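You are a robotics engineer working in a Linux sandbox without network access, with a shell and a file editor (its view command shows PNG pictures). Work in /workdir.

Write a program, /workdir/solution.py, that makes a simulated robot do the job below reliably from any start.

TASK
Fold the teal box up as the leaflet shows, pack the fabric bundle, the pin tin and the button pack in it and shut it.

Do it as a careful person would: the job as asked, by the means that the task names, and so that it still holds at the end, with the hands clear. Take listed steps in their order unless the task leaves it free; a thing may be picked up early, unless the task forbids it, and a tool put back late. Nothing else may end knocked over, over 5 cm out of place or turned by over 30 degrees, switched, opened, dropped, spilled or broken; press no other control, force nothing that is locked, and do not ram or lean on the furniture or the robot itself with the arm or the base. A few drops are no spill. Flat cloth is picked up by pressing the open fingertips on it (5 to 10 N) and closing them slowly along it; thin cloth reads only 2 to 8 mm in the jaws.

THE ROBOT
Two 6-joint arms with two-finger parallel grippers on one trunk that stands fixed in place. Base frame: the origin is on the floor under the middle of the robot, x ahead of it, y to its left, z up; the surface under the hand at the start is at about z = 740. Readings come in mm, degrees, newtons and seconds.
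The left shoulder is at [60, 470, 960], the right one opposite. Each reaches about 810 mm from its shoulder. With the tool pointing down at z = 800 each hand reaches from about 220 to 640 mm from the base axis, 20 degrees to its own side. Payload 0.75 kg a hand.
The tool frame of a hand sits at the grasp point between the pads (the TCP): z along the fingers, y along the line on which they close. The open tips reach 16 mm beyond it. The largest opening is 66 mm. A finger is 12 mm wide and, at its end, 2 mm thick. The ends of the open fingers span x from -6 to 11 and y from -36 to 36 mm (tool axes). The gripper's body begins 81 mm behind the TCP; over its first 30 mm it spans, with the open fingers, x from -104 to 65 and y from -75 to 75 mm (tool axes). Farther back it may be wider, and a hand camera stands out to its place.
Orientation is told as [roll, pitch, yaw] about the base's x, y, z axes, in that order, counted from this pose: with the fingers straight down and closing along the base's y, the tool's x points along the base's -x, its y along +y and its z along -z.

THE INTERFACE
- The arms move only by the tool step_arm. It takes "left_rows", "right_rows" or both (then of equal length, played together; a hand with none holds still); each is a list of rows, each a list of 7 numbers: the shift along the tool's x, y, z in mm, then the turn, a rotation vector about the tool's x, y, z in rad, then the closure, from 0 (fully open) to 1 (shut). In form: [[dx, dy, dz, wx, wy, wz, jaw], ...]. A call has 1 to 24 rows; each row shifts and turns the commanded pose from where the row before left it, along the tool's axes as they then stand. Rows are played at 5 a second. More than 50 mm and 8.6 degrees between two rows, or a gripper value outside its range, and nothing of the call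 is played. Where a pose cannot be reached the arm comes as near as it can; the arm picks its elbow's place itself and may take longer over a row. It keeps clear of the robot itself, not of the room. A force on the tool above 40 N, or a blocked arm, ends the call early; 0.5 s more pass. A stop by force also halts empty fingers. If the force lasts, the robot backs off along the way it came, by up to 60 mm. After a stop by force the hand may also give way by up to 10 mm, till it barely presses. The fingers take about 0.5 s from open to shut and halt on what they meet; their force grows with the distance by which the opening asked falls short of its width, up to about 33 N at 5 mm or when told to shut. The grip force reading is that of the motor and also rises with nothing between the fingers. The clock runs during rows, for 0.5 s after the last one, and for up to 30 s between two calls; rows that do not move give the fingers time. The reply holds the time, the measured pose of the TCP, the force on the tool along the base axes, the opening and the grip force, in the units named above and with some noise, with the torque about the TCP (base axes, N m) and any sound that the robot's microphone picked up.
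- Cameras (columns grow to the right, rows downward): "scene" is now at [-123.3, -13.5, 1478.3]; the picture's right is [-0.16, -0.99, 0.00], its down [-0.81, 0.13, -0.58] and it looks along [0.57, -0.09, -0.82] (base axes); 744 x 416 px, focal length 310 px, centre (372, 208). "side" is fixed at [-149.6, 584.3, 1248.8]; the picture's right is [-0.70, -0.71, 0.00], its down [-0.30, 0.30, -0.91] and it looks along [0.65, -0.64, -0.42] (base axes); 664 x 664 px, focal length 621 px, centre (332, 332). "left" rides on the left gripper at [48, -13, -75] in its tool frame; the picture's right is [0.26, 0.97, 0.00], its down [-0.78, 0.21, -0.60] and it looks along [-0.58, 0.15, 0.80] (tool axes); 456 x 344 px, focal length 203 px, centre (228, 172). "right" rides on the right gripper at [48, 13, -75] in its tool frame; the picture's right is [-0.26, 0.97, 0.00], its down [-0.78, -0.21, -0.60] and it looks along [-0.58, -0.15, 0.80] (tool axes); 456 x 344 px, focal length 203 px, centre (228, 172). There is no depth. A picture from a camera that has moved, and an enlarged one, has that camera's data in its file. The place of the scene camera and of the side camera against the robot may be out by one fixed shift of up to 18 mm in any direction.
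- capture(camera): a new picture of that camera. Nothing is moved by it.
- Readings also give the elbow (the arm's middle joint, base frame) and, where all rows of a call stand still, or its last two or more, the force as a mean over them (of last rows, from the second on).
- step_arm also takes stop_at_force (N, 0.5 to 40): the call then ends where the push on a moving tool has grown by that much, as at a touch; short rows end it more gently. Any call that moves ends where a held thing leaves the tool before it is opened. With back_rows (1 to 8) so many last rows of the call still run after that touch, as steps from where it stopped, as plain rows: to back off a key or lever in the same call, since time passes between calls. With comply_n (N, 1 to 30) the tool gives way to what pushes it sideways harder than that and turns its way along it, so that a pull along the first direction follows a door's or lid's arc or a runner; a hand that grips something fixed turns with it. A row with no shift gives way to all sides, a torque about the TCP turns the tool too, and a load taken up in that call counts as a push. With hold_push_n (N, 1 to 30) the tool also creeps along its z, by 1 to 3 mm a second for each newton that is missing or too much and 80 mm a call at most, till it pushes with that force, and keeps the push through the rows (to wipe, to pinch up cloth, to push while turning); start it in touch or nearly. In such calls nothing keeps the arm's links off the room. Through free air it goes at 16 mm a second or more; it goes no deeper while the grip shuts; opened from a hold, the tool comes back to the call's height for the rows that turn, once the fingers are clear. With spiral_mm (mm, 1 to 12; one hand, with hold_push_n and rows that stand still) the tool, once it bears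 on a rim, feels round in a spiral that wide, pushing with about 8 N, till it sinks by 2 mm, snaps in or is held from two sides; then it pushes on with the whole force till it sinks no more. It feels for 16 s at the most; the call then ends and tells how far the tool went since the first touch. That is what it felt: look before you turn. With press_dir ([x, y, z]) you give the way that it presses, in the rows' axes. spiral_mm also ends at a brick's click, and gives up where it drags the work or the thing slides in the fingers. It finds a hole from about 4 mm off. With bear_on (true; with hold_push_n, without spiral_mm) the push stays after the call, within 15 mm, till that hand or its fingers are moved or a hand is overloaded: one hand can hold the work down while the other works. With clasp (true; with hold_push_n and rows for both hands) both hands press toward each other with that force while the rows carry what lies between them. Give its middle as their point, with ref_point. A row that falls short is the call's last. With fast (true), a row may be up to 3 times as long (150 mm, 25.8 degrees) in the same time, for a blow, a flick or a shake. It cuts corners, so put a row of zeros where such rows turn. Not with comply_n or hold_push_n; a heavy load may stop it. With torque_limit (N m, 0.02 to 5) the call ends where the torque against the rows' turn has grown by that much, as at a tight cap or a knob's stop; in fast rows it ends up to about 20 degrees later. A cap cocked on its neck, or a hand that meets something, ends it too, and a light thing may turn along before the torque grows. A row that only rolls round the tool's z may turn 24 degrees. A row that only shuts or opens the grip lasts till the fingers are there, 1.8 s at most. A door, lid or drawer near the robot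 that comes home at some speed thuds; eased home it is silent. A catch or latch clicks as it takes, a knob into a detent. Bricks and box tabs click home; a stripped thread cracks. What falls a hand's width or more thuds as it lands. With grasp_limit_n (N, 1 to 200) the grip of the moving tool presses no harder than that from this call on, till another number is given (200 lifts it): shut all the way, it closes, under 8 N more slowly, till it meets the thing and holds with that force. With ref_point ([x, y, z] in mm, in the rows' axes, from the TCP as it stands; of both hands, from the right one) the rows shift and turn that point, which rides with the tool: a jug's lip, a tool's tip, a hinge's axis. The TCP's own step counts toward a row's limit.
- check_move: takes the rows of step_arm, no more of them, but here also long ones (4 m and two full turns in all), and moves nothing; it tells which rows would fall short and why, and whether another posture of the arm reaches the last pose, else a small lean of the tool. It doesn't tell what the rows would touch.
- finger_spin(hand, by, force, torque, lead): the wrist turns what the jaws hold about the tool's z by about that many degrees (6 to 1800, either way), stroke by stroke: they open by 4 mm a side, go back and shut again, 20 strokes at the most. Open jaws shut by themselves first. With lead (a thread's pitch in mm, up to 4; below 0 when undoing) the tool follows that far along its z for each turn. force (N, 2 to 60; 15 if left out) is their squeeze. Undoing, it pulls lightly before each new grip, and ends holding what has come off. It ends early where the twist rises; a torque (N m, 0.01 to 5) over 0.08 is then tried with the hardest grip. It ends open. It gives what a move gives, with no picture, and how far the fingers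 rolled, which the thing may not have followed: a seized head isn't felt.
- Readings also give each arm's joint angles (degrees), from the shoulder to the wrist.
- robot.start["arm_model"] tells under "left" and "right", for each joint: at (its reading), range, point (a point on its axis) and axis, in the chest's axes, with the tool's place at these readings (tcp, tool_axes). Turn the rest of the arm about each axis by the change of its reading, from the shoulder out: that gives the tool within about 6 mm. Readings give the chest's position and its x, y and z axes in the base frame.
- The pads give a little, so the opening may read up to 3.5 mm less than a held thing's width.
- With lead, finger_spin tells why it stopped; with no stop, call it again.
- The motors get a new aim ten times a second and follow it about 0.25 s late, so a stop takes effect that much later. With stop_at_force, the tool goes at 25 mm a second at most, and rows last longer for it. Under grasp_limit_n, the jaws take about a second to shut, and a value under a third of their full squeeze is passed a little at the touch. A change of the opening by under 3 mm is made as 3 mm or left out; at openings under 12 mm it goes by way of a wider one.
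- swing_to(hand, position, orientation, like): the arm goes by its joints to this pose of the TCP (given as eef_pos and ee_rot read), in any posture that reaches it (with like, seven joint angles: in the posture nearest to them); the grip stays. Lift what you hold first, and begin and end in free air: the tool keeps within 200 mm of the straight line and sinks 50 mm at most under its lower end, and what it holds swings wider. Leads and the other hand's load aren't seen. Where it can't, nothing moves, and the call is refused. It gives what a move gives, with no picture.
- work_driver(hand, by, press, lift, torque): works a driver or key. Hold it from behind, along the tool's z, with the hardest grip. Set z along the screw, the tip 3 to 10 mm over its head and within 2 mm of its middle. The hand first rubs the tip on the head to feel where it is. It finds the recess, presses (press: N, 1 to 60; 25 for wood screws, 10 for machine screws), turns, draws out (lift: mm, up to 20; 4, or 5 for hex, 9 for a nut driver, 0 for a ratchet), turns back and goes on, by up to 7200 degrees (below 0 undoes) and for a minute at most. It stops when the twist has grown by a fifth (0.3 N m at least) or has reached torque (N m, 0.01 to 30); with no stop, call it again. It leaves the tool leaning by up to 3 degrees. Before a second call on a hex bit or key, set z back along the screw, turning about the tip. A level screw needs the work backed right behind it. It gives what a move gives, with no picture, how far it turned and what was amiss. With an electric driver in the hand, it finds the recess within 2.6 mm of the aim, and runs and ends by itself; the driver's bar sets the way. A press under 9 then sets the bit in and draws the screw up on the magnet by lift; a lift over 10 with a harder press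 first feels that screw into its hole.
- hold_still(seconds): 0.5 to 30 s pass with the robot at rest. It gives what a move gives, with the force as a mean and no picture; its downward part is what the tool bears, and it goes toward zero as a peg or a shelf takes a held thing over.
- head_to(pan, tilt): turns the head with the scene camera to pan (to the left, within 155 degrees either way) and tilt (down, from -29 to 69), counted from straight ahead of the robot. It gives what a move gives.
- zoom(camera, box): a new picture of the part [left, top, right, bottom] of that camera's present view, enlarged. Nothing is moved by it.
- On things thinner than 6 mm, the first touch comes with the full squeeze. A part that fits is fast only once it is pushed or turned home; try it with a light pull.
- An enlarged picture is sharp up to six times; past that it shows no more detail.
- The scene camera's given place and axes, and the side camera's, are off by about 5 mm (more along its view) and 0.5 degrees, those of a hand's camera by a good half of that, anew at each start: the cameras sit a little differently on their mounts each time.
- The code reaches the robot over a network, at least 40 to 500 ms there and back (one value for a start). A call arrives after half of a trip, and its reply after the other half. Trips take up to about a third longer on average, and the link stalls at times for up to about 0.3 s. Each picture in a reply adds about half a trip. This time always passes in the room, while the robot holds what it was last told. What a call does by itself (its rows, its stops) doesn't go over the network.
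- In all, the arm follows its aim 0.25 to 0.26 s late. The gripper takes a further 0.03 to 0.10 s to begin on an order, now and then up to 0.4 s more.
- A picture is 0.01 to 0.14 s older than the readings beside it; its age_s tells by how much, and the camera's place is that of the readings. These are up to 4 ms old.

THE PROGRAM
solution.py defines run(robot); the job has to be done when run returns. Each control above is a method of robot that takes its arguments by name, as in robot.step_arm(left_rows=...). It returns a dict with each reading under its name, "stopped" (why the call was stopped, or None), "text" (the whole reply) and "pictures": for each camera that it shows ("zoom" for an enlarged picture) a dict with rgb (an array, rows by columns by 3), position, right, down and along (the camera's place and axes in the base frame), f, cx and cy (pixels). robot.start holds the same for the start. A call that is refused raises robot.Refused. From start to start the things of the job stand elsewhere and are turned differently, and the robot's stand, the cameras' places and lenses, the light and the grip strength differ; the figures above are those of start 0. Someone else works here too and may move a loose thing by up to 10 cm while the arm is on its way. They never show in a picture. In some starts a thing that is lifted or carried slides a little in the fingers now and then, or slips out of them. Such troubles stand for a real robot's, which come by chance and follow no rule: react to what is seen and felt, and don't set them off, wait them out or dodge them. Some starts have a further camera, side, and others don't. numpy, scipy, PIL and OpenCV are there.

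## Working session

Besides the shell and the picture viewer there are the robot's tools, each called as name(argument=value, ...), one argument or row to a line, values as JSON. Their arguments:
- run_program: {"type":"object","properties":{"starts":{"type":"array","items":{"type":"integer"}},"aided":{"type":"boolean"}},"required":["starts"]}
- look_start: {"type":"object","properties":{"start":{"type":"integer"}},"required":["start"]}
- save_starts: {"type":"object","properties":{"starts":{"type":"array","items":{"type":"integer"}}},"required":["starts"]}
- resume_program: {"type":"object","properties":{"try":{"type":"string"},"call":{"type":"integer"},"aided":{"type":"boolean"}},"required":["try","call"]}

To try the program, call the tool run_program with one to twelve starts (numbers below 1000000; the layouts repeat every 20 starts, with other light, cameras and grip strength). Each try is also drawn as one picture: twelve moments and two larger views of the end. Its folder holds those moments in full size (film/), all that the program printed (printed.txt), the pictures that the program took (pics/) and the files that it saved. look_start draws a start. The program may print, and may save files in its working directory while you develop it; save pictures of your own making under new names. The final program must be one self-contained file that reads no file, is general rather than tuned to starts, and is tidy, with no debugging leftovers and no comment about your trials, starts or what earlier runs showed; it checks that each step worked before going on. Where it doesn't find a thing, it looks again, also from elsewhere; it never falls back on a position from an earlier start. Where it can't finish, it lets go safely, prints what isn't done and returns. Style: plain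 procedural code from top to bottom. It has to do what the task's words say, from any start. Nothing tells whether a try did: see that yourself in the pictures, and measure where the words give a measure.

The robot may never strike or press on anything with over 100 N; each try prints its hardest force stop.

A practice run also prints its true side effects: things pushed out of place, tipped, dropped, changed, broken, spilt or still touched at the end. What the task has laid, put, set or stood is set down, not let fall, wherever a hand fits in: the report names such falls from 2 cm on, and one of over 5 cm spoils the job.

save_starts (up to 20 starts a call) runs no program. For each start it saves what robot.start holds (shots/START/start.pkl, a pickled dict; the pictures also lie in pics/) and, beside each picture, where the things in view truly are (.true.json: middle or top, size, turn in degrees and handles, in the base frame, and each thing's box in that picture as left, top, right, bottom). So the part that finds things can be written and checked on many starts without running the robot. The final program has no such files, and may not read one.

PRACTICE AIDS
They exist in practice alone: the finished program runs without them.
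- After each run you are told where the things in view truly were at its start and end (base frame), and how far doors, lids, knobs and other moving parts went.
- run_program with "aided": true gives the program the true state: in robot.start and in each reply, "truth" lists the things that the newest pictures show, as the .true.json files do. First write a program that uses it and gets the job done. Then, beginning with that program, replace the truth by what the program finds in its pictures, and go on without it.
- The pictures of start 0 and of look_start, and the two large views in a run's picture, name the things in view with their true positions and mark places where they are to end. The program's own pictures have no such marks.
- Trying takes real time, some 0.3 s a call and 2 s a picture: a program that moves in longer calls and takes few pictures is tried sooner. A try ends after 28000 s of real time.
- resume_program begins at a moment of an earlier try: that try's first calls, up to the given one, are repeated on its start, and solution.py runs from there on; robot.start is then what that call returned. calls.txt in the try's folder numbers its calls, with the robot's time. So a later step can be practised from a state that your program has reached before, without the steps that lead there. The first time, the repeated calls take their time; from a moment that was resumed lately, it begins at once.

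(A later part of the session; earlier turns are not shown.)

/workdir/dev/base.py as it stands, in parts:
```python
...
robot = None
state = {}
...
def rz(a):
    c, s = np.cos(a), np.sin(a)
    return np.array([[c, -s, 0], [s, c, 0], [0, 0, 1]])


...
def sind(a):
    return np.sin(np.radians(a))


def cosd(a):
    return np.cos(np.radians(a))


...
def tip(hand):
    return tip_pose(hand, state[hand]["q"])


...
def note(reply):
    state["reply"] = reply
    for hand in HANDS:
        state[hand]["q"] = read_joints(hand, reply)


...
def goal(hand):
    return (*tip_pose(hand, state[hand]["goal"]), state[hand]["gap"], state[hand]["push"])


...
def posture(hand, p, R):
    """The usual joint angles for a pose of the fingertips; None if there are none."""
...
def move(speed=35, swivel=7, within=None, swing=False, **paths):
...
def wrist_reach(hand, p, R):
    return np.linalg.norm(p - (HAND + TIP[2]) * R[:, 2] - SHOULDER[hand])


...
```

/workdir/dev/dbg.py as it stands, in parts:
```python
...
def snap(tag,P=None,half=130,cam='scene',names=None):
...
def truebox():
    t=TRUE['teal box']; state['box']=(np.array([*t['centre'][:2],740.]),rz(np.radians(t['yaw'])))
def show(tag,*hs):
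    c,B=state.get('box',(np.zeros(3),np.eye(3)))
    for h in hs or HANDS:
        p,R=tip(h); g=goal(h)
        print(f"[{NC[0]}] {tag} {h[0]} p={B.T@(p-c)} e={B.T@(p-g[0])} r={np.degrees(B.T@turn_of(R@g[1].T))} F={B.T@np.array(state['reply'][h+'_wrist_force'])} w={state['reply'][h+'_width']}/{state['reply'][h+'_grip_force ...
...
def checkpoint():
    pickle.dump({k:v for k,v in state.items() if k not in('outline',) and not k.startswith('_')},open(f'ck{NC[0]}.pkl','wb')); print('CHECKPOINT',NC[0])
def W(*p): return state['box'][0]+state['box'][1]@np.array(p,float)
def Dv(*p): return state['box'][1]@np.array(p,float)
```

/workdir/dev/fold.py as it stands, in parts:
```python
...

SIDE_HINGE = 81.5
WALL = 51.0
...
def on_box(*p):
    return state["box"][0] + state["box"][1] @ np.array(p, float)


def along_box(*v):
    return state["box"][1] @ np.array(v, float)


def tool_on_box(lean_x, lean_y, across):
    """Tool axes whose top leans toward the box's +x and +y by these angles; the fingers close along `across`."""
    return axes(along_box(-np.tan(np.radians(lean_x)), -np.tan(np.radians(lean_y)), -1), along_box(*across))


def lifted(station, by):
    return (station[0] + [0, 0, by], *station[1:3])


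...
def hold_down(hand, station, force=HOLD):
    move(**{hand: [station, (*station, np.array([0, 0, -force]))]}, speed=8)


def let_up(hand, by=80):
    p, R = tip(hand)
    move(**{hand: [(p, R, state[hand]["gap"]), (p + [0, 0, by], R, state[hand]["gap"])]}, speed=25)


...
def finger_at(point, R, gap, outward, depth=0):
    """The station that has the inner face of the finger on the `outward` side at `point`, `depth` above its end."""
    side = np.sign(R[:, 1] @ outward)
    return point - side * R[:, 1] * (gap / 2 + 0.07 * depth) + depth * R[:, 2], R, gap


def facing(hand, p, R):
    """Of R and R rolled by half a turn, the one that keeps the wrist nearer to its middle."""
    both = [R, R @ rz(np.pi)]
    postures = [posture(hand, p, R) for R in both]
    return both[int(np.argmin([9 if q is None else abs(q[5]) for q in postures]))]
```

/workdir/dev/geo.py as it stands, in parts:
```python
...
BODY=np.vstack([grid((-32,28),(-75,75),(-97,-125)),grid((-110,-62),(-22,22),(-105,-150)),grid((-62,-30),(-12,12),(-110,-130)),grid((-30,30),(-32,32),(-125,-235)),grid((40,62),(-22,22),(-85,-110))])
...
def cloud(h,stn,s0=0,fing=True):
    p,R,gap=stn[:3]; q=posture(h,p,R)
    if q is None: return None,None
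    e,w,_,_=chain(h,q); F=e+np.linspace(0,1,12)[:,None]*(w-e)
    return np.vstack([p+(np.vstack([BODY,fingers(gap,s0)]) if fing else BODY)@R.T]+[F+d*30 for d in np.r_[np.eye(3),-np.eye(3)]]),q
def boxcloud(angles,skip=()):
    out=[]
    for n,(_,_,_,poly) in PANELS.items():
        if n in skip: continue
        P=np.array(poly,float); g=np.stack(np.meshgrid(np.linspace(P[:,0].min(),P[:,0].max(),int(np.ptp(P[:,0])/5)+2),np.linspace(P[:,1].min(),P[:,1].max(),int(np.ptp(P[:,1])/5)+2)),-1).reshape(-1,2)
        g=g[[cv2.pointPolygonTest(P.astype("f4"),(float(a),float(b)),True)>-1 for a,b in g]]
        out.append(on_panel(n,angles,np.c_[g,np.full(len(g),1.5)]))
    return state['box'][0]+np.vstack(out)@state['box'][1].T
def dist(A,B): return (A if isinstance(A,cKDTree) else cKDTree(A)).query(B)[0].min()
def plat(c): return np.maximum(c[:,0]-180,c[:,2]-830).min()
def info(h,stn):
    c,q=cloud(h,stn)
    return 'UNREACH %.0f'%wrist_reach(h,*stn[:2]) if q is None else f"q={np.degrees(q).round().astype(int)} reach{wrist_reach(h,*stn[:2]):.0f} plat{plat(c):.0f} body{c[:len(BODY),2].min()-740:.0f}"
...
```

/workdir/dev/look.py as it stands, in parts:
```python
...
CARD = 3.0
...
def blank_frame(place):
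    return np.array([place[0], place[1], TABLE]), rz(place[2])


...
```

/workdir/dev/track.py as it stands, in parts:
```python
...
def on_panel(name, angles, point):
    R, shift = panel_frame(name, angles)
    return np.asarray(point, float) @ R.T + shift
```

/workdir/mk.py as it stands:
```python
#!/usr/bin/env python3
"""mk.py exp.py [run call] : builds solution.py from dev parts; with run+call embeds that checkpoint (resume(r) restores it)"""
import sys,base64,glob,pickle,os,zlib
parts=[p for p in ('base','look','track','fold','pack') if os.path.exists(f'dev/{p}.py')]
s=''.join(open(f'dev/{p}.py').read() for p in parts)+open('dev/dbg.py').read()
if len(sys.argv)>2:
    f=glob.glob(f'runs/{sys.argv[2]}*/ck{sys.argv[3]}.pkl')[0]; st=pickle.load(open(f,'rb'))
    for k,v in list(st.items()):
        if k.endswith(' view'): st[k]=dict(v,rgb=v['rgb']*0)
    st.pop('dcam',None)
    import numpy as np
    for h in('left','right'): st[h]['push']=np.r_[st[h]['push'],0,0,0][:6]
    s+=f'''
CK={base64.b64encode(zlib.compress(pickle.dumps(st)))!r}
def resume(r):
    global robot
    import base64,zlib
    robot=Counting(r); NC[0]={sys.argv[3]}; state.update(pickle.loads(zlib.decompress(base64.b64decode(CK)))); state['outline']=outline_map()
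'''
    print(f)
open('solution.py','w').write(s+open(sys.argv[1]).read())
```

resume_program(
  try="022_start7",
  call=120,
  aided=true,
)

```text
start 7: the program ran to its end; ended at 367 s after 60 calls; force stops 0; side effects: none; picture: runs/024_start7/film.png
truly, at the start (base frame, mm): teal box middle [336.0, -103.0, 741.0], turned -126.0 degrees; fabric bundle middle [247.0, 299.0, 749.0], turned 159.0 degrees; teal box inside top [337.0, -104.0, 743.0], turned -126.0 degrees; pin tin middle [349.0, 299.0, 749.0], turned 171.0 degrees; button pack middle [464.0, 263.0, 749.0], turned 75.0 degrees; teal box front wall middle [245.0, -37.0, 741.0], turned to -0.0 degrees (shut 90.0, open 0.0); teal box left front ear middle [308.0, 50.0, 741.0], turned to -0.0 degrees (shut 90.0, open 0.0); teal box wall top middle [222.0, -20.0, 741.0], turned to -0.0 degrees (shut 90.0, open 0.0); teal box inner wall middle [199.0, -3.0, 741.0], turned to -0.0 degrees (shut 90.0, open 0.0); teal box left side middle [399.0, -17.0, 741.0], turned to -0.0 degrees (shut 90.0, open 0.0); teal box right front ear middle [182.0, -123.0, 741.0], turned to -0.0 degrees (shut 90.0, open 0.0); teal box right side middle [272.0, -190.0, 741.0], turned to -0.0 degrees (shut 90.0, open 0.0); teal box back wall middle [426.0, -169.0, 741.0], turned to -0.0 degrees (shut 90.0, open 0.0); teal box left back ear middle [489.0, -83.0, 741.0], turned to 0.0 degrees (shut 90.0, open 0.0); thread cone middle [595.0, 615.0, 771.0], turned -90.0 degrees; teal box right back ear middle [362.0, -255.0, 741.0], turned to 0.0 degrees (shut 90.0, open 0.0)
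truly, at the end (base frame, mm): teal box middle [404.0, -32.0, 742.0], turned -160.0 degrees; fabric bundle middle [247.0, 299.0, 749.0], turned 159.0 degrees; teal box inside top [404.0, -33.0, 743.0], turned -160.0 degrees; pin tin middle [349.0, 299.0, 749.0], turned 171.0 degrees; button pack middle [464.0, 263.0, 749.0], turned 75.0 degrees; teal box left side middle [483.0, -2.0, 767.0], turned to 82.9 degrees (shut 90.0, open 0.0); teal box right side middle [304.0, -68.0, 746.0], turned to 9.2 degrees (shut 90.0, open 0.0); teal box left front ear middle [445.0, 103.0, 767.0], turned to -1.2 degrees (shut 90.0, open 0.0); teal box front wall middle [365.0, 74.0, 742.0], turned to 0.1 degrees (shut 90.0, open 0.0); teal box right front ear middle [265.0, 37.0, 746.0], turned to 0.6 degrees (shut 90.0, open 0.0); teal box right back ear middle [342.0, -173.0, 746.0], turned to 0.2 degrees (shut 90.0, open 0.0); teal box back wall middle [443.0, -137.0, 742.0], turned to 0.0 degrees (shut 90.0, open 0.0); teal box left back ear middle [522.0, -107.0, 767.0], turned to -1.2 degrees (shut 90.0, open 0.0); teal box wall top middle [355.0, 101.0, 742.0], turned to -0.1 degrees (shut 90.0, open 0.0); teal box inner wall middle [345.0, 128.0, 742.0], turned to 0.0 degrees (shut 90.0, open 0.0); teal box lid middle [479.0, -237.0, 742.0], turned to -0.0 degrees (shut 90.0, open 0.0)
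truly, parts that move: teal box front wall turns from 90 (shut) to 0 (open) degrees: -0 at the start, -0 to 0.8 on the way, 0.1 at the end; teal box left front ear turns from 90 (shut) to 0 (open) degrees: -0 at the start, -9.3 to 0.8 on the way, -1.2 at the end; teal box wall top turns from 90 (shut) to 0 (open) degrees: -0 at the start, -0.1 to -0 on the way, -0.1 at the end; teal box inner wall turns from 90 (shut) to 0 (open) degrees: -0 at the start, -0 to -0 on the way, 0 at the end; teal box left side turns from 90 (shut) to 0 (open) degrees: -0 at the start, -0 to 139 on the way, 82.9 at the end; teal box right front ear turns from 90 (shut) to 0 (open) degrees: -0 at the start, -0 to 0.6 on the way, 0.6 at the end; teal box right side turns from 90 (shut) to 0 (open) degrees: -0 at the start, -0 to 9.2 on the way, 9.2 at the end; teal box back wall turns from 90 (shut) to 0 (open) degrees: -0 at the start, -0 to -0 on the way, 0 at the end
w=31.0/2.1
[135] : box [403.0, -32.0, 741.0] y-160.0 t0 LS=87 RS=9
[137] rel: box [403.0, -32.0, 741.0] y-160.0 t0 LS=39 RS=9
[138] th90 l p=[-69.4 -19.8  38.1] e=[-1.3  1.2 -0.4] r=[0.5 0.1 0.1] F=[-13.   18.1  -5.5] w=31.0/2.4
[139] : box [403.0, -32.0, 741.0] y-160.0 t0 LS=87 RS=9
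[140] held l p=[-69.2 -20.   38.1] e=[-1.   1.  -0.4] r=[0.5 0.1 0.1] F=[-11.9  15.2  -5.5] w=31.0/2.0
[141] : box [403.0, -32.0, 741.0] y-160.0 t0 LS=87 RS=9
[143] rel: box [403.0, -32.0, 741.0] y-160.0 t0 LS=40 RS=9
[145] wait: box [403.0, -32.0, 741.0] y-160.0 t0 LS=40 RS=9
[146] th120 l p=[-54.7 -20.1  37.3] e=[-4.2  1.   2.7] r=[0.7 0.5 0.2] F=[-13.9  16.3  -4. ] w=31.0/2.4
[147] : box [403.0, -32.0, 741.0] y-160.0 t0 LS=112 RS=9
[149] rel: box [403.0, -32.0, 741.0] y-160.0 t0 LS=56 RS=9
[150] th120 l p=[-54.4 -20.6  37.1] e=[-4.   0.5  2.5] r=[0.6 0.6 0.1] F=[-12.5  16.6  -3.6] w=31.0/2.4
[151] : box [403.0, -31.0, 741.0] y-160.0 t0 LS=113 RS=9
[152] held l p=[-53.7 -20.7  37. ] e=[-3.3  0.3  2.4] r=[0.5 0.5 0.1] F=[-12.5  13.9  -4.4] w=31.0/2.1
[153] : box [403.0, -31.0, 741.0] y-160.0 t0 LS=114 RS=9
[155] rel: box [403.0, -31.0, 741.0] y-160.0 t0 LS=64 RS=9
[157] wait: box [403.0, -31.0, 741.0] y-160.0 t0 LS=64 RS=9
[158] th150 l p=[-43.8 -19.3  29.2] e=[-6.6  1.8  6.9] r=[1.  0.7 0.2] F=[-8.9  7.1 10.3] w=30.5/1.0
[159] : box [403.0, -31.0, 741.0] y-160.0 t0 LS=137 RS=9 LFE=-4 LBE=-4
[161] rel: box [403.0, -31.0, 741.0] y-160.0 t0 LS=73 RS=9
[162] th150 l p=[-44.4 -20.1  29.3] e=[-7.3  0.9  6.9] r=[0.9 0.7 0.2] F=[-6.3  3.1  8.9] w=30.8/0.9
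[163] : box [403.0, -31.0, 741.0] y-160.0 t0 LS=136 RS=9 LFE=-3 LBE=-3
[164] held l p=[-44.4 -20.1  29.2] e=[-7.2  1.   6.8] r=[0.9 0.7 0.2] F=[-6.2  3.5  8.4] w=30.8/1.2
[165] : box [403.0, -32.0, 741.0] y-160.0 t0 LS=136 RS=9 LFE=-4 LBE=-4
[167] rel: box [403.0, -32.0, 741.0] y-160.0 t0 LS=81 RS=9
[169] wait: box [404.0, -32.0, 741.0] y-160.0 t0 LS=81 RS=9
[170] th170 l p=[-45.5 -17.4  27.1] e=[-13.    3.7  16. ] r=[1.6 1.3 0.6] F=[-6.4  3.2 12.9] w=30.5/0.9
[171] : box [404.0, -32.0, 741.0] y-160.0 t0 LS=138 RS=9 LFE=-6 LBE=-6
[172] held l p=[-45.1 -17.2  26.6] e=[-12.6   3.9  15.5] r=[1.7 1.3 0.5] F=[-6.9  3.4 12.4] w=30.8/0.9
[173] : box [404.0, -32.0, 741.0] y-160.0 t0 LS=139 RS=9 LFE=-9 LBE=-9
[175] rel: box [404.0, -32.0, 741.0] y-160.0 t0 LS=89 RS=9 LFE=-1 LBE=-1
[177] wait: box [404.0, -32.0, 741.0] y-160.0 t0 LS=89 RS=9 LFE=-1 LBE=-1
[180] end: box [404.0, -32.0, 742.0] y-160.0 t0 LS=83 RS=9 LFE=-1 LBE=-1
CHECKPOINT 180
```

```bash
cd /workdir
cat >> dev/fold.py <<'E'


def pin_station(hand, x, y, lean_x, lean_y, across=(1, 0, 0), z=CARD):
    p = on_box(x, y, z + 1.5)
    return p, facing(hand, p, tool_on_box(lean_x, lean_y, across)), 6


def side_station(hand, side, angle, y, lean_y):
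    """The outer finger against the side wall when that stands at `angle`."""
    R = facing(hand, on_box(side * 100, y, 20), tool_on_box(side * 10, lean_y, (1, 0, 0)))
    up = np.clip((angle - 70) / 20, 0, 1)
    point = on_box(*on_panel(SIDES[side] + " side", {SIDES[side] + " side": angle}, (side * (132.5 - 16 * up), y, 0)))
    push = along_box(-side * sind(max(angle, 60)), 0, cosd(max(angle, 60)))
    return (*finger_at(point, R, 30, along_box(side, 0, 0), 14 * (1 - up)), push)


def ear_station(side, end, angle, gap, flip, lean=(0, 0)):
    """The fingers astride an ear that is folded by `angle`."""
    ear = f"{SIDES[side]} {ENDS[end]} ear"
    angles = {SIDES[side] + " side": 86, ear: angle}
    point = on_box(*on_panel(ear, angles, (side * 103, end * 115, 1.5 + (4 if gap < 20 else 0))))
    ahead = angle + (12 if gap < 20 else 0)
    return point, tool_on_box(*lean, flip * np.array([side * cosd(ahead), end * sind(ahead), 0])), gap
E
sed -i 's/^SIDE_HINGE = 81.5/SIDES = {1: "near", -1: "far"}\nENDS = {-1: "front", 1: "back"}\nSIDE_HINGE = 81.5/' dev/fold.py
cat >> dev/geo.py <<'E'
def best_pin(holder,hand,stations,boxes,xs,ys,lxs=(-15,0,15,30),lys=(10,20,30,45,60),top=4,z=CARD,skip=('floor',)):
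    A=cKDTree(np.vstack([cloud(hand,s)[0] for s in stations])); Bx=cKDTree(np.vstack([boxcloud(a,skip) for a in boxes])); res=[]
    sg=1 if holder=='right' else -1
    for x,y,lx,ly,ac,fl in itertools.product(xs,ys,lxs,lys,((1,0,0),(0,1,0)),(0,1)):
        p=on_box(x,y,z+1.5); R=tool_on_box(lx,sg*ly,ac)@rz(np.pi*fl); c,q=cloud(holder,(p,R,6),8)
        if q is None or abs(q[4])<.28 or abs(q[5])>2.6 or wrist_reach(holder,p,R)>578 or plat(c)<18 or c[:len(BODY),2].min()<755: continue
        d1,d2=dist(A,c),dist(Bx,c[c[:,2]>752+z]); res.append((min(d1/2,d2*1.3,22)-(abs(lx)+ly)/40,x,y,lx,sg*ly,ac,fl,round(d1),round(d2),round(np.degrees(q[4])),round(np.degrees(q[5]))))
    for r in sorted(res,reverse=True)[:top]: print('  pin x,y,lx,ly,across,flip',r[1:7],'apart,box,q4,q5',r[7:])
E
cat > dev/g3.py <<'E'
from geo import *
state['box']=blank_frame(np.array([404,-32,np.radians(200)]))
sts=[side_station('right',1,a,10,15) for a in(5,45,90,140)]
for s in sts: print(info('right',s))
best_pin('left','right',sts,[{'far side':83,'near side':a} for a in(10,90,138)],(-50,-35),(-30,-10,10))
for side in(1,-1):
  for end in(-1,1):
    hand,other=('left','right') if end<0 else('right','left')
    lean=(0,0) if side>0 else (8,4*end)
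    for flip in(1,-1):
        sts=[ear_station(side,end,a,12,flip,lean) for a in(0,45,90,135)]
        print(side,end,flip,*[info(hand,s) for s in (sts[0],sts[-1])],sep=' | ')
        if all(posture(hand,*s[:2]) is not None for s in sts):
            best_pin(other,hand,sts,[{'far side':83,'near side':83,**({'near front ear':80,'far front ear':80} if end>0 else {})}],(-30,0,30),(-end*20,-end*45),lxs=(0,15),lys=(10,20,30),top=1)
E
cd dev; python3 g3.py
```

```text
q=[ 56  34 109  17  22 -67] reach398 plat29 body55
q=[ 55  30 106  14  28 -65] reach409 plat43 body87
q=[ 52  32  99  13  33 -67] reach434 plat74 body100
q=[ 50  37  93  14  35 -69] reach457 plat99 body89
  pin x,y,lx,ly,across,flip (-35, -30, 0, -45, (0, 1, 0), 1) apart,box,q4,q5 (46, 16, 18, 26)
  pin x,y,lx,ly,across,flip (-35, -10, 0, -45, (0, 1, 0), 1) apart,box,q4,q5 (35, 16, 17, 16)
  pin x,y,lx,ly,across,flip (-35, -30, 0, -30, (1, 0, 0), 0) apart,box,q4,q5 (30, 20, 24, -134)
  pin x,y,lx,ly,across,flip (-35, -30, -15, -20, (0, 1, 0), 1) apart,box,q4,q5 (25, 10, 53, -51)
1 | -1 | 1 | q=[ -61   39   87    0   54 -159] reach480 plat32 body108 | q=[-60  50  64   0  65 -23] reach539 plat77 body109
  pin x,y,lx,ly,across,flip (-30, 45, 0, 30, (1, 0, 0), 1) apart,box,q4,q5 (15, 23, 54, 84)
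1 | -1 | -1 | q=[-61  40  85   0  55  21] reach480 plat32 body108 | q=[-61  49  67   0  64 156] reach539 plat44 body109
  pin x,y,lx,ly,across,flip (-30, 45, 0, 30, (1, 0, 0), 1) apart,box,q4,q5 (54, 23, 54, 84)
1 | 1 | 1 | q=[ 45  33 100   0  48 -77] reach433 plat109 body108 | q=[ 50  38  89   0  53 153] reach473 plat104 body109
  pin x,y,lx,ly,across,flip (0, -20, 0, -30, (1, 0, 0), 0) apart,box,q4,q5 (17, 12, 22, -141)
1 | 1 | -1 | q=[ 44  32 100   0  48 102] reach433 plat111 body108 | q=[ 50  39  88   0  54 -27] reach473 plat105 body109
  pin x,y,lx,ly,across,flip (-30, -20, 0, -30, (1, 0, 0), 0) apart,box,q4,q5 (4, 6, 25, -137)
-1 | -1 | 1 | q=[-46  44  78   7  51   7] reach502 plat162 body99 | q=[ -50   52   62    7   60 -130] reach549 plat166 body104
  pin x,y,lx,ly,across,flip (30, 45, 0, 30, (1, 0, 0), 1) apart,box,q4,q5 (52, 23, 45, 77)
-1 | -1 | -1 | q=[ -46   43   80    7   50 -173] reach502 plat159 body107 | q=[-51  53  60   7  61  49] reach549 plat165 body106
  pin x,y,lx,ly,across,flip (30, 45, 15, 30, (1, 0, 0), 1) apart,box,q4,q5 (21, 9, 27, 62)
-1 | 1 | 1 | q=[ 37  52  63   2  57 119] reach548 plat194 body107 | q=[ 44  53  60   0  58 -99] reach553 plat180 body106
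  pin x,y,lx,ly,across,flip (0, -45, 0, -30, (1, 0, 0), 0) apart,box,q4,q5 (8, 3, 19, -134)
-1 | 1 | -1 | q=[ 38  52  61   2  58 -61] reach548 plat193 body99 | q=[43 53 59  1 59 80] reach553 plat180 body104
  pin x,y,lx,ly,across,flip (30, -20, 15, -20, (0, 1, 0), 0) apart,box,q4,q5 (30, 11, 34, 85)
```

```bash
cd /workdir; python3 - <<'E'
s=open('dev/fold.py').read()
s=s[:s.index('def ear_station')]
s+='''def ear_station(hand, side, end, angle):
    """The outer finger low against an ear that is folded by `angle`."""
    ear = f"{SIDES[side]} {ENDS[end]} ear"
    R = facing(hand, on_box(side * 80, end * 110, 15), tool_on_box(side * 4, end * 22, (1, 0, 0)))
    point = on_box(*on_panel(ear, {SIDES[side] + " side": 86, ear: angle}, (side * 96, end * 125, 0)))
    point = point + along_box(0, end * 5 * min(angle / 20, 1), 0)
    return (*finger_at(point, R, 30, along_box(side, 0, 0)), along_box(-side * cosd(angle), -end * sind(angle), 0) * 0.5)
'''
open('dev/fold.py','w').write(s)
E
cat > dev/g3.py <<'E'
from geo import *
state['box']=blank_frame(np.array([404,-32,np.radians(200)]))
for side in(1,-1):
  for end in(-1,1):
    hand,other=('left','right') if end<0 else('right','left')
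    sts=[ear_station(hand,side,end,a) for a in(0,45,90,135)]
    print(side,end,*[info(hand,s) for s in (sts[0],sts[-1])],sep=' | ')
    best_pin(other,hand,sts,[{'far side':83,'near side':83,**({'near front ear':80,'far front ear':80} if end>0 else {})}],(-30,0,30),(-end*10,-end*35,-end*60),lxs=(-15,0,15),lys=(10,20,30),top=2)
E
cd dev; python3 g3.py
```

```text
1 | -1 | q=[-60  30 111   0  17  10] reach389 plat17 body71 | q=[-57  39  92  -2  27  14] reach460 plat67 body73
  pin x,y,lx,ly,across,flip (-30, 60, 0, 10, (1, 0, 0), 1) apart,box,q4,q5 (49, 21, 59, 106)
  pin x,y,lx,ly,across,flip (30, 60, 0, 20, (1, 0, 0), 1) apart,box,q4,q5 (46, 19, 45, 91)
1 | 1 | q=[ 32  31 109  36  37  74] reach400 plat129 body71 | q=[40 37 96 31 40 87] reach449 plat136 body74
  pin x,y,lx,ly,across,flip (-30, -10, -15, -20, (0, 1, 0), 1) apart,box,q4,q5 (44, 14, 56, -55)
  pin x,y,lx,ly,across,flip (0, -35, -15, -10, (1, 0, 0), 0) apart,box,q4,q5 (37, 17, 63, -148)
-1 | -1 | q=[-39  38  95 -27  33  53] reach449 plat158 body71 | q=[-46  44  82 -20  37  39] reach492 plat150 body73
  pin x,y,lx,ly,across,flip (30, 60, 0, 10, (1, 0, 0), 1) apart,box,q4,q5 (49, 21, 49, 106)
  pin x,y,lx,ly,across,flip (30, 60, 0, 20, (1, 0, 0), 1) apart,box,q4,q5 (56, 19, 45, 91)
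-1 | 1 | q=[ 29  58  54  24  70 -90] reach563 plat190 body71 | q=[ 37  54  62  25  64 -85] reach546 plat183 body73
  pin x,y,lx,ly,across,flip (30, -10, 15, -20, (0, 1, 0), 0) apart,box,q4,q5 (40, 14, 35, 85)
  pin x,y,lx,ly,across,flip (30, -10, 0, -30, (1, 0, 0), 0) apart,box,q4,q5 (42, 14, 21, -148)
```

```bash
cd /workdir; cat > dev/e13.py <<'E'
def look(tag=''):
    snap(tag,half=200); truebox()
def apart(*hs):
    move(**{h:lifted((*tip(h),state[h]['gap']),60) for h in hs})
def run(r):
    resume(r); look()
    pin=pin_station('left',-35,-30,0,-30)
    S=lambda a: side_station('right',1,a,10,15)
    s0=S(9)[:3]; s0=(s0[0]+Dv(8,0,0)+[0,0,7],*s0[1:])
    move(left=lifted(pin,70),right=lifted(s0,70),swing=True)
    move(left=lifted(pin,8),right=lifted(s0,6),within=1)
    move(left=[pin,(*pin,Dv(1,0,-15))],right=(*s0,np.array([0,0,-1.])),speed=6); show('down','right')
    move(right=[(s0[0]-Dv(12,0,0),*s0[1:],Dv(-1.5,0,0)),S(25),S(45)],speed=3); show('45','right'); snap('',half=200)
    move(right=[S(a) for a in(70,90,115,140,150)],speed=6); show('150','right'); snap('',half=200)
    note(robot.hold_still(seconds=8))
    move(right=[S(110)[:3],lifted(S(85),70)],speed=15); let_up('left'); look('near')
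    checkpoint()
    for end in(-1,1):
        hand,other=('left','right') if end<0 else('right','left')
        pin=pin_station('right',0,55,0,20) if end<0 else pin_station('left',0,-30,0,-25)
        for side in(1,-1):
            E=lambda a: ear_station(hand,side,end,a)
            e0=E(-12)[:3]
            if side>0:
                move(**{other:lifted(pin,80),hand:lifted(e0,80)},swing=True)
                move(**{other:lifted(pin,8),hand:lifted(e0,55)},within=2)
                hold_down(other,pin,16)
            else: move(**{hand:lifted(e0,65)})
            move(**{hand:e0},within=1.5,speed=15)
            move(**{hand:[E(a) for a in(0,20,40)]},speed=4); show('40',hand); snap('',half=200)
            move(**{hand:[E(a) for a in(65,90,115,140)]},speed=6); show('140',hand); snap('',half=200)
            note(robot.hold_still(seconds=5))
            move(**{hand:[E(105)[:3],E(70)[:3],lifted(E(65),70)]},speed=15); snap('ear',half=200)
        let_up(other); look('ears')
    checkpoint()
E
python3 mk.py dev/e13.py 024_start7 180; python3 dev/fake.py
```

```text
runs/024_start7/ck180.pkl
! run 843 n15 apart4 | r q4>30 reach463 plat47 dq1 body96 q=[ 50  38  91  15  37 -69]
! run 845 n7 apart5 | r q4>36 reach455 plat81 dq2 body103 q=[ 52  24  96  12  45 -63]
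! run 854 n5 apart16 | r q4>48 reach507 plat101 dq4 body166 q=[ 39  39  76  23  61 -81] | l q4>30 reach472 plat49 dq6 body159 q=[-61  20 109   1  30  10]
! run 858 n5 apart63 | l q4>17 reach391 plat11 dq2 body91 q=[-61  30 111   1  17  10]
! run 859 n11 apart50 | l q4>17 reach396 plat13 dq1 body91 q=[-56  31 109  -5  19  20]
! run 860 n16 apart3 | l q4>19 reach459 plat45 dq1 body94 q=[-58  39  92  -2  27  16]
! run 862 n9 apart4 | l q4>21 reach450 plat59 dq3 body94 q=[-55  24 103  -4  31  20]
! run 860 n16 apart3 | l q4>31 reach494 plat128 dq1 body94 q=[-46  44  81 -20  38  42]
! run 862 n9 apart4 | l q4>32 reach481 plat127 dq4 body94 q=[-44  29  95 -20  40  43]
! run 860 n16 apart16 | r q4>41 reach454 plat133 dq1 body73 q=[40 38 95 32 41 88]
! run 860 n16 apart2 | r q4>63 reach551 plat185 dq2 body94 q=[ 36  55  59  25  66 -84]
! run 862 n9 apart4 | r q4>64 reach542 plat184 dq4 body94 q=[ 32  44  66  25  72 -87]
! let_up 733 n9 apart20 | l q4>29 reach493 plat117 dq3 body81 q=[-52  37  81 -12  39  28]
calls 34
```

```bash
cd /workdir; python3 - <<'E'
s=open('dev/fold.py').read()
s=s.replace('''def pin_station(hand, x, y, lean_x, lean_y, across=(1, 0, 0), z=CARD):
    p = on_box(x, y, z + 1.5)
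    return p, facing(hand, p, tool_on_box(lean_x, lean_y, across)), 6''','''def pin_station(hand, x, y, lean_x, lean_y, across=None, z=CARD):
    return on_box(x, y, z + 1.5), tool_on_box(lean_x, lean_y, across or (1 if hand == "left" else -1, 0, 0)), 6''')
s=s.replace("R = facing(hand, on_box(side * 100, y, 20), tool_on_box(side * 10, lean_y, (1, 0, 0)))","R = tool_on_box(side * 10, lean_y, (-1, 0, 0))")
s=s.replace("R = facing(hand, on_box(side * 80, end * 110, 15), tool_on_box(side * 4, end * 22, (1, 0, 0)))","R = tool_on_box(side * 4, end * 22, (-1, 0, 0))")
open('dev/fold.py','w').write(s)
E
python3 mk.py dev/e13.py 024_start7 180; python3 dev/fake.py
```

```text
runs/024_start7/ck180.pkl
! run 838 n24 apart20 | l q4>32 reach532 plat145 dq8 body110 q=[ -47   38   85  -21   32 -139] | r q4>34 reach438 plat56 dq8 body140 q=[ 55  22 109  13  34 118]
! run 857 n5 apart105 | l q4>17 reach391 plat11 dq2 body91 q=[-61  30 111   1  17  10]
! run 858 n11 apart98 | l q4>17 reach396 plat13 dq1 body91 q=[-56  31 109  -5  19  20]
! run 856 n4 apart116 | r q4>57 reach577 plat189 dq17 body136 q=[29 56 45 24 81 94]
calls 34
```

resume_program(
  try="024_start7",
  call=180,
  aided=true,
)

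```text
start 7: the program ran to its end; ended at 508 s after 73 calls; force stops 1, the hardest at 40 N; side effects: none; picture: runs/025_start7/film.png
truly, at the start (base frame, mm): teal box middle [336.0, -103.0, 741.0], turned -126.0 degrees; fabric bundle middle [247.0, 299.0, 749.0], turned 159.0 degrees; teal box inside top [337.0, -104.0, 743.0], turned -126.0 degrees; pin tin middle [349.0, 299.0, 749.0], turned 171.0 degrees; button pack middle [464.0, 263.0, 749.0], turned 75.0 degrees; teal box front wall middle [245.0, -37.0, 741.0], turned to -0.0 degrees (shut 90.0, open 0.0); teal box left front ear middle [308.0, 50.0, 741.0], turned to -0.0 degrees (shut 90.0, open 0.0); teal box wall top middle [222.0, -20.0, 741.0], turned to -0.0 degrees (shut 90.0, open 0.0); teal box inner wall middle [199.0, -3.0, 741.0], turned to -0.0 degrees (shut 90.0, open 0.0); teal box left side middle [399.0, -17.0, 741.0], turned to -0.0 degrees (shut 90.0, open 0.0); teal box right front ear middle [182.0, -123.0, 741.0], turned to -0.0 degrees (shut 90.0, open 0.0); teal box right side middle [272.0, -190.0, 741.0], turned to -0.0 degrees (shut 90.0, open 0.0); teal box back wall middle [426.0, -169.0, 741.0], turned to -0.0 degrees (shut 90.0, open 0.0); teal box left back ear middle [489.0, -83.0, 741.0], turned to 0.0 degrees (shut 90.0, open 0.0); thread cone middle [595.0, 615.0, 771.0], turned -90.0 degrees; teal box right back ear middle [362.0, -255.0, 741.0], turned to 0.0 degrees (shut 90.0, open 0.0)
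truly, at the end (base frame, mm): teal box middle [413.0, -24.0, 742.0], turned -157.0 degrees; fabric bundle middle [247.0, 299.0, 749.0], turned 159.0 degrees; teal box inside top [413.0, -26.0, 743.0], turned -157.0 degrees; pin tin middle [349.0, 299.0, 749.0], turned 171.0 degrees; button pack middle [464.0, 263.0, 749.0], turned 75.0 degrees; teal box left back ear middle [525.0, -96.0, 768.0], turned to 20.8 degrees (shut 90.0, open 0.0); teal box back wall middle [457.0, -128.0, 741.0], turned to -0.0 degrees (shut 90.0, open 0.0); teal box left front ear middle [430.0, 77.0, 770.0], turned to 83.7 degrees (shut 90.0, open 0.0); teal box right front ear middle [318.0, 28.0, 777.0], turned to 84.3 degrees (shut 90.0, open 0.0); teal box left side middle [490.0, 9.0, 767.0], turned to 83.2 degrees (shut 90.0, open 0.0); teal box right back ear middle [371.0, -164.0, 764.0], turned to -1.4 degrees (shut 90.0, open 0.0); teal box lid middle [499.0, -226.0, 741.0], turned to 0.0 degrees (shut 90.0, open 0.0); teal box right side middle [328.0, -61.0, 765.0], turned to 64.5 degrees (shut 90.0, open 0.0); teal box front wall middle [368.0, 79.0, 742.0], turned to 0.0 degrees (shut 90.0, open 0.0); teal box left lid wing middle [590.0, -191.0, 742.0], turned to 1.2 degrees (shut 90.0, open 0.0); teal box wall top middle [357.0, 105.0, 742.0], turned to -0.0 degrees (shut 90.0, open 0.0)
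truly, parts that move: teal box front wall turns from 90 (shut) to 0 (open) degrees: -0 at the start, -0 to 0.8 on the way, 0 at the end; teal box left front ear turns from 90 (shut) to 0 (open) degrees: -0 at the start, -9.3 to 143.8 on the way, 83.7 at the end; teal box wall top turns from 90 (shut) to 0 (open) degrees: -0 at the start, -0.1 to -0 on the way, -0 at the end; teal box inner wall turns from 90 (shut) to 0 (open) degrees: -0 at the start, -0 to -0 on the way, 0 at the end; teal box left side turns from 90 (shut) to 0 (open) degrees: -0 at the start, -0 to 139 on the way, 83.2 at the end; teal box right front ear turns from 90 (shut) to 0 (open) degrees: -0 at the start, -3 to 145.2 on the way, 84.3 at the end; teal box right side turns from 90 (shut) to 0 (open) degrees: -0 at the start, -0 to 136 on the way, 64.5 at the end; teal box back wall turns from 90 (shut) to 0 (open) degrees: -0 at the start, -0 to -0 on the way, -0 at the end
] e=[10.8 -1.4 -8.4] r=[ 0.5 -1.3  1.4] F=[15.4  2.8 -6. ] w=32.0/5.7
[190] : box [404.0, -31.0, 741.0] y-160.0 t0 RS=22 LS=83 LFE=-1 LBE=-1 RLW=1
[191] 150 r p=[36.9  6.5 27.5] e=[-0.2 -4.1  4.7] r=[-0.6  0.5 -0.3] F=[14.8  5.7  9.8] w=30.5/1.7
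[192] : box [411.0, -27.0, 741.0] y-159.0 t0 RS=135 LS=82 LFE=-1 RBE=-1 RFE=-1 LBE=-1
[196] near: box [411.0, -27.0, 742.0] y-159.0 t0 RS=80 LS=82 LFE=-1 RBE=-1 RFE=-1 LBE=-1 RLW=1
CHECKPOINT 196
[206] 40 l p=[  38.8 -123.7   17.1] e=[-3.1 -2.2 -1.5] r=[-0.   0.4  0.3] F=[  3.9 -10.6   3.9] w=28.8/0.2
[207] : box [412.0, -27.0, 741.0] y-159.0 t0 RFE=41 RBE=-1 LBE=-1 RS=80 LS=82 LFE=-1
[208] 140 l p=[ 40.4 -59.9  16.2] e=[ 0.8 -2.3 -2.6] r=[-0.2 -0.2 -0. ] F=[  1.3 -13.3   1.7] w=28.5/0.0
[209] : box [412.0, -28.0, 741.0] y-159.0 t0 RFE=145 RS=73 RBE=-1 LBE=-1 LS=82 LFE=-1
[212] ear: box [412.0, -28.0, 741.0] y-159.0 t0 RFE=84 RBE=-1 LBE=-1 RS=72 LS=82 LFE=-1
[218] 40 l p=[ -41.3 -121.2   18.3] e=[ 0.6  0.4 -0.3] r=[ 0.1 -0.1  0.2] F=[-6.7 10.4 -6.4] w=28.8/0.3
[219] : box [412.0, -28.0, 741.0] y-159.0 t0 LFE=43 RBE=-1 LBE=-1 RS=72 LS=83 RFE=84
[220] 140 l p=[-42.2 -59.1  18. ] e=[-2.6 -1.6 -0.8] r=[ 0.1 -0.1  0.1] F=[  6.7 -14.1   4. ] w=28.5/0.2
[221] : box [412.0, -28.0, 741.0] y-159.0 t0 LFE=144 LS=76 RBE=-1 LBE=-1 RFE=84 RS=72
[224] ear: box [412.0, -28.0, 741.0] y-159.0 t0 LFE=84 RBE=-1 LBE=-1 RS=72 LS=74 RFE=84
[226] ears: box [412.0, -28.0, 742.0] y-159.0 t0 LFE=84 RFE=84 RBE=-1 LBE=-1 RS=72 LS=74
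[235] 40 r p=[ 43.3 120.8  17.9] e=[ 1.4 -0.8 -0.7] r=[-0.1  0.1  0.6] F=[13.3  3.4  1.9] w=30.5/0.0
[236] : box [411.0, -28.0, 741.0] y-159.0 t0 RBE=-2 LFE=84 RFE=84 LS=74 RS=64 RLW=1
[237] 140 r p=[41.8 54.9 16.2] e=[ 2.2 -2.6 -2.7] r=[-0. -0.  1.] F=[-12.6  -4.2  -6.2] w=30.5/0.1
[238] : box [411.0, -28.0, 741.0] y-159.0 t0 RBE=-2 LFE=84 RS=64 RFE=84 LS=74 LBE=-1
[241] ear: box [411.0, -28.0, 741.0] y-159.0 t0 LFE=84 RFE=84 LS=74 RBE=-2 RS=64 LBE=-1
[245] 40 r p=[-51.9 119.4  51.1] e=[-10.1  -2.2  32.5] r=[-0.3  2.9 -0.4] F=[-18.3  -0.4  12.2] w=30.8/0.3
[246] : box [411.0, -28.0, 741.0] y-160.0 t0 LBE=11 LFE=84 RFE=84 LS=92 RS=64 LLW=1
[247] 140 r p=[-38.2  56.2  19.1] e=[ 1.4 -1.3  0.3] r=[0.  0.1 0.1] F=[20.2  5.7  2.1] w=30.5/0.0
[248] : box [413.0, -24.0, 741.0] y-157.0 t0 LBE=21 LFE=84 RFE=84 LS=83 RS=64 RBE=-1
[251] ear: box [413.0, -24.0, 741.0] y-157.0 t0 LFE=84 RFE=84 LS=83 LBE=21 RS=64 RBE=-1
[253] ears: box [413.0, -24.0, 742.0] y-157.0 t0 LBE=21 LFE=84 RFE=84 LS=83 RBE=-1 RS=64 LLW=1
CHECKPOINT 253
```

```bash
cd /workdir
python3 - <<'E'
s=open('dev/fold.py').read()
s+='''

def fold_ear(hand, side, end):
    first = ear_station(hand, side, end, 0)
    wide = finger_at(on_box(side * 116, end * 128, 17), first[1], 54, along_box(side, 0, 0))
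    move(**{hand: lifted(wide, 55)}, within=3)
    move(**{hand: [wide, first] + [ear_station(hand, side, end, a) for a in (25, 50, 75, 100, 120, 138)]}, speed=7)
    note(robot.hold_still(seconds=5))
    move(**{hand: [ear_station(hand, side, end, a)[:3] for a in (105, 70)] + [lifted(ear_station(hand, side, end, 65), 60)]}, speed=15)
'''
open('dev/fold.py','w').write(s)
E
cat > dev/e14.py <<'E'
def look(tag=''):
    snap(tag,half=200); truebox()
def run(r):
    resume(r); look()
    for end in(1,-1):
        hand,other=('left','right') if end<0 else('right','left')
        pin=pin_station('right',0,55,0,20) if end<0 else pin_station('left',0,-30,0,-25)
        move(**{other:lifted(pin,80),hand:lifted(ear_station(hand,1,end,0),80)},swing=True)
        move(**{other:lifted(pin,8)},within=2)
        hold_down(other,pin,16)
        for side in(1,-1):
            fold_ear(hand,side,end); snap('ear',half=200)
        if end>0: let_up(other); look('ears')
    look(); checkpoint()
    R=tool_on_box(0,-12,(0,1,0)); gap=50
    def f(th,H=0,T=0,out=0,dz=0,D=0):
        o,u=Dv(0,-cosd(th),sind(th)),Dv(0,sind(th),cosd(th))
        return (*finger_at(W(0,-86.6,0.4+dz)+(106.4+out)*o,R,gap,Dv(0,-1,0)),T*u-H*o-[0,0,D])
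    move(left=f(0,out=10,dz=60),swing=True)
    move(left=f(0,out=10,dz=8),within=1)
    move(left=f(0,out=10,D=3),speed=4); show('down','left')
    move(left=[f(0,H=1.5,D=3),f(0,H=3,D=1.5)],speed=2); show('push','left'); snap('',half=200)
    move(left=f(6,H=3,T=0.5),speed=2); show('6','left'); snap('',half=200)
    move(left=f(20,H=3,T=1),speed=3); show('20','left'); snap('',half=200)
    move(left=f(40,H=2,T=1),speed=4); show('40','left'); snap('',half=200)
    move(left=[f(25,H=1),f(25,out=20)],speed=6); snap('rel',half=200)
    checkpoint()
E
python3 mk.py dev/e14.py 025_start7 196; python3 dev/fake.py
```

```text
runs/025_start7/ck196.pkl
! fold_ear 784 n5 apart118 | r q4>59 reach597 plat168 dq26 body128 q=[28 66 27 23 89 96]
! fold_ear 785 n28 apart45 | r q4>66 reach596 plat152 dq6 body72 q=[36 57 56 25 68 95]
! fold_ear 785 n28 apart47 | l q4>17 reach461 plat10 dq2 body92 q=[-57  39  91  -2  27  15]
calls 31
```

```bash
cd /workdir; sed -i 's/R = tool_on_box(side \* 4, end \* 22, (-1, 0, 0))/R = tool_on_box(0 if end < 0 else 5, end * 22, (-1, 0, 0))/; s/on_box(side \* 116, end \* 128, 17)/on_box(side * 114, end * 124, 17)/; s/lifted(wide, 55)/lifted(wide, 48)/' dev/fold.py; python3 mk.py dev/e14.py 025_start7 196; python3 dev/fake.py
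```

```text
runs/025_start7/ck196.pkl
! fold_ear 785 n27 apart45 | l q4>18 reach464 plat13 dq2 body95 q=[-55  40  90 -10  29  24]
calls 31
```

resume_program(
  try="025_start7",
  call=196,
  aided=true,
)

```text
start 7: the program ran to its end; ended at 502 s after 52 calls; force stops 0; side effects: kit box is still touched; picture: runs/026_start7/film.png
truly, at the start (base frame, mm): teal box middle [336.0, -103.0, 741.0], turned -126.0 degrees; fabric bundle middle [247.0, 299.0, 749.0], turned 159.0 degrees; teal box inside top [337.0, -104.0, 743.0], turned -126.0 degrees; pin tin middle [349.0, 299.0, 749.0], turned 171.0 degrees; button pack middle [464.0, 263.0, 749.0], turned 75.0 degrees; teal box front wall middle [245.0, -37.0, 741.0], turned to -0.0 degrees (shut 90.0, open 0.0); teal box left front ear middle [308.0, 50.0, 741.0], turned to -0.0 degrees (shut 90.0, open 0.0); teal box wall top middle [222.0, -20.0, 741.0], turned to -0.0 degrees (shut 90.0, open 0.0); teal box inner wall middle [199.0, -3.0, 741.0], turned to -0.0 degrees (shut 90.0, open 0.0); teal box left side middle [399.0, -17.0, 741.0], turned to -0.0 degrees (shut 90.0, open 0.0); teal box right front ear middle [182.0, -123.0, 741.0], turned to -0.0 degrees (shut 90.0, open 0.0); teal box right side middle [272.0, -190.0, 741.0], turned to -0.0 degrees (shut 90.0, open 0.0); teal box back wall middle [426.0, -169.0, 741.0], turned to -0.0 degrees (shut 90.0, open 0.0); teal box left back ear middle [489.0, -83.0, 741.0], turned to 0.0 degrees (shut 90.0, open 0.0); thread cone middle [595.0, 615.0, 771.0], turned -90.0 degrees; teal box right back ear middle [362.0, -255.0, 741.0], turned to 0.0 degrees (shut 90.0, open 0.0)
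truly, at the end (base frame, mm): teal box middle [412.0, -29.0, 741.0], turned -159.0 degrees; fabric bundle middle [247.0, 299.0, 749.0], turned 159.0 degrees; teal box inside top [413.0, -31.0, 743.0], turned -159.0 degrees; pin tin middle [349.0, 299.0, 749.0], turned 171.0 degrees; button pack middle [464.0, 263.0, 749.0], turned 75.0 degrees; teal box back wall middle [452.0, -134.0, 742.0], turned to 0.0 degrees (shut 90.0, open 0.0); teal box left back ear middle [500.0, -89.0, 773.0], turned to 81.5 degrees (shut 90.0, open 0.0); teal box right back ear middle [386.0, -133.0, 774.0], turned to 81.9 degrees (shut 90.0, open 0.0); teal box inner wall middle [351.0, 129.0, 742.0], turned to -0.1 degrees (shut 90.0, open 0.0); teal box wall top middle [361.0, 103.0, 742.0], turned to -0.3 degrees (shut 90.0, open 0.0); teal box front wall middle [372.0, 76.0, 742.0], turned to 0.2 degrees (shut 90.0, open 0.0); teal box left side middle [494.0, 2.0, 766.0], turned to 76.2 degrees (shut 90.0, open 0.0); teal box right side middle [329.0, -61.0, 766.0], turned to 73.1 degrees (shut 90.0, open 0.0); teal box right front ear middle [324.0, 30.0, 774.0], turned to 82.4 degrees (shut 90.0, open 0.0); teal box left front ear middle [436.0, 74.0, 773.0], turned to 81.4 degrees (shut 90.0, open 0.0); teal box lid middle [491.0, -234.0, 742.0], turned to -0.0 degrees (shut 90.0, open 0.0)
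truly, parts that move: teal box front wall turns from 90 (shut) to 0 (open) degrees: -0 at the start, -0 to 3.1 on the way, 0.2 at the end; teal box left front ear turns from 90 (shut) to 0 (open) degrees: -0 at the start, -1.2 to 140.2 on the way, 81.4 at the end; teal box wall top turns from 90 (shut) to 0 (open) degrees: -0 at the start, -0.3 to 1.6 on the way, -0.3 at the end; teal box inner wall turns from 90 (shut) to 0 (open) degrees: -0 at the start, -0.1 to 1.2 on the way, -0.1 at the end; teal box left side turns from 90 (shut) to 0 (open) degrees: -0 at the start, -0 to 82.9 on the way, 76.2 at the end; teal box right front ear turns from 90 (shut) to 0 (open) degrees: -0 at the start, -3 to 142.4 on the way, 82.4 at the end; teal box right side turns from 90 (shut) to 0 (open) degrees: -0 at the start, -0 to 136 on the way, 73.1 at the end; teal box back wall turns from 90 (shut) to 0 (open) degrees: -0 at the start, -0 to -0 on the way, 0 at the end
[198] : box [411.0, -27.0, 742.0] y-159.0 t0 RS=80 LS=82 LFE=-1 RBE=-1 RFE=-1 LBE=-1 RLW=1
[207] ear: box [411.0, -27.0, 741.0] y-159.0 t0 RBE=82 RS=72 LS=82 RFE=-1 LFE=-1 LBE=-1
[215] ear: box [411.0, -27.0, 741.0] y-159.0 t0 LBE=82 RS=72 LS=78 RBE=82 RFE=-1 LFE=-1
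[217] ears: box [411.0, -26.0, 742.0] y-159.0 t0 LBE=82 RBE=82 RS=72 LS=78 RFE=-1 LFE=-1 LLW=1
[226] ear: box [411.0, -28.0, 741.0] y-159.0 t0 LBE=82 RBE=82 RFE=82 LS=78 RS=73 LFE=-1
[233] ear: box [412.0, -28.0, 741.0] y-159.0 t0 LBE=82 RBE=82 LFE=81 LS=76 RS=73 RFE=82
[234] : box [412.0, -28.0, 741.0] y-159.0 t0 LBE=82 RBE=82 LFE=81 LS=76 RS=73 RFE=82
CHECKPOINT 234
[238] down l p=[   0.8 -180.2    5.8] e=[ 0.8 -1.6  0.2] r=[-0.4 -0.   0.1] F=[ 0.7 -1.5 16.7] w=50.0/1.3
[239] push l p=[   0.6 -170.4    5.8] e=[ 0.6 -1.8  0.2] r=[-0.4 -0.1  0.7] F=[  0.6 -16.9  13.9] w=51.0/3.9
[240] : box [412.0, -28.0, 741.0] y-159.0 t0 LBE=82 RBE=82 RFE=82 LS=76 RS=73 LFE=81
[241] 6 l p=[   2.2 -167.1   14.6] e=[ 2.2  0.9 -2.1] r=[0.2 0.  0.4] F=[ 0.1 -6.2 -7.7] w=50.5/1.9
[242] : box [412.0, -29.0, 741.0] y-159.0 t0 IW=1 WT=2 FW=3 LBE=82 RBE=82 RFE=82 LFE=81 LS=76 RS=73
[243] 20 l p=[   4.4 -156.5   43.8] e=[4.4 5.6 1.8] r=[0.8 0.3 0. ] F=[-0.6 -3.  -5.8] w=49.8/0.1
[244] : box [412.0, -29.0, 741.0] y-159.0 t0 LBE=82 RBE=82 RFE=82 LFE=81 LS=76 RS=73
[245] 40 l p=[   5.3 -140.    73.6] e=[ 5.3  3.7 -0.4] r=[ 0.9 -0.2 -0.1] F=[ 0.8 -2.7 -6.1] w=49.8/0.2
[246] : box [412.0, -29.0, 741.0] y-159.0 t0 LBE=82 RBE=82 RFE=82 LFE=81 LS=76 RS=73
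[248] rel: box [412.0, -29.0, 741.0] y-159.0 t0 LBE=82 RBE=82 LS=76 RS=73 RFE=82 LFE=81
CHECKPOINT 248
```

```bash
cd /workdir
cat > dev/e15.py <<'E'
def look(tag=''):
    snap(tag,half=200); truebox()
def run(r):
    resume(r); look()
    R=tool_on_box(0,-14,(0,1,0)); gap=50
    def f(th,H=0,T=0,out=0,dz=0,D=0,jaw=gap):
        o,u=Dv(0,-cosd(th),sind(th)),Dv(0,sind(th),cosd(th))
        return (*finger_at(W(0,-86.6,0.4+dz)+(106.4+out)*o,R,gap,Dv(0,-1,0))[:2],jaw,T*u-H*o-[0,0,D])
    move(left=f(0,out=10,dz=60),right=(*goal('right')[:3],Dv(0,-3,-22)),swing=False)
    move(left=f(0,out=10,dz=8),within=1)
    move(left=f(0,out=10,D=3),speed=4)
    move(left=[f(0,H=1.5,D=3),f(0,H=2,D=1.5)],speed=2); show('push','left')
    state['left']['gap']=0
    move(left=[f(0,H=4,D=1,jaw=0)]*3,grasp_limit_n=8); show('grip','left'); snap('',half=200)
    move(left=f(6,H=4,T=0.5,jaw=0),speed=2); show('6','left'); snap('',half=200)
    move(left=f(18,H=4,T=1,jaw=0),speed=3); show('18','left'); snap('',half=200)
    move(left=f(30,H=4,T=1,jaw=0),speed=3); show('30','left'); snap('',half=200)
    move(left=f(45,H=2,T=1,jaw=0),speed=4); show('45','left'); snap('',half=200)
    state['left']['gap']=66
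    move(left=[f(30,jaw=66),f(20,out=15,jaw=66)],speed=6,grasp_limit_n=200); snap('rel',half=200)
    checkpoint()
E
python3 mk.py dev/e15.py 026_start7 234; python3 dev/fake.py
```

```text
runs/026_start7/ck234.pkl
calls 10
```

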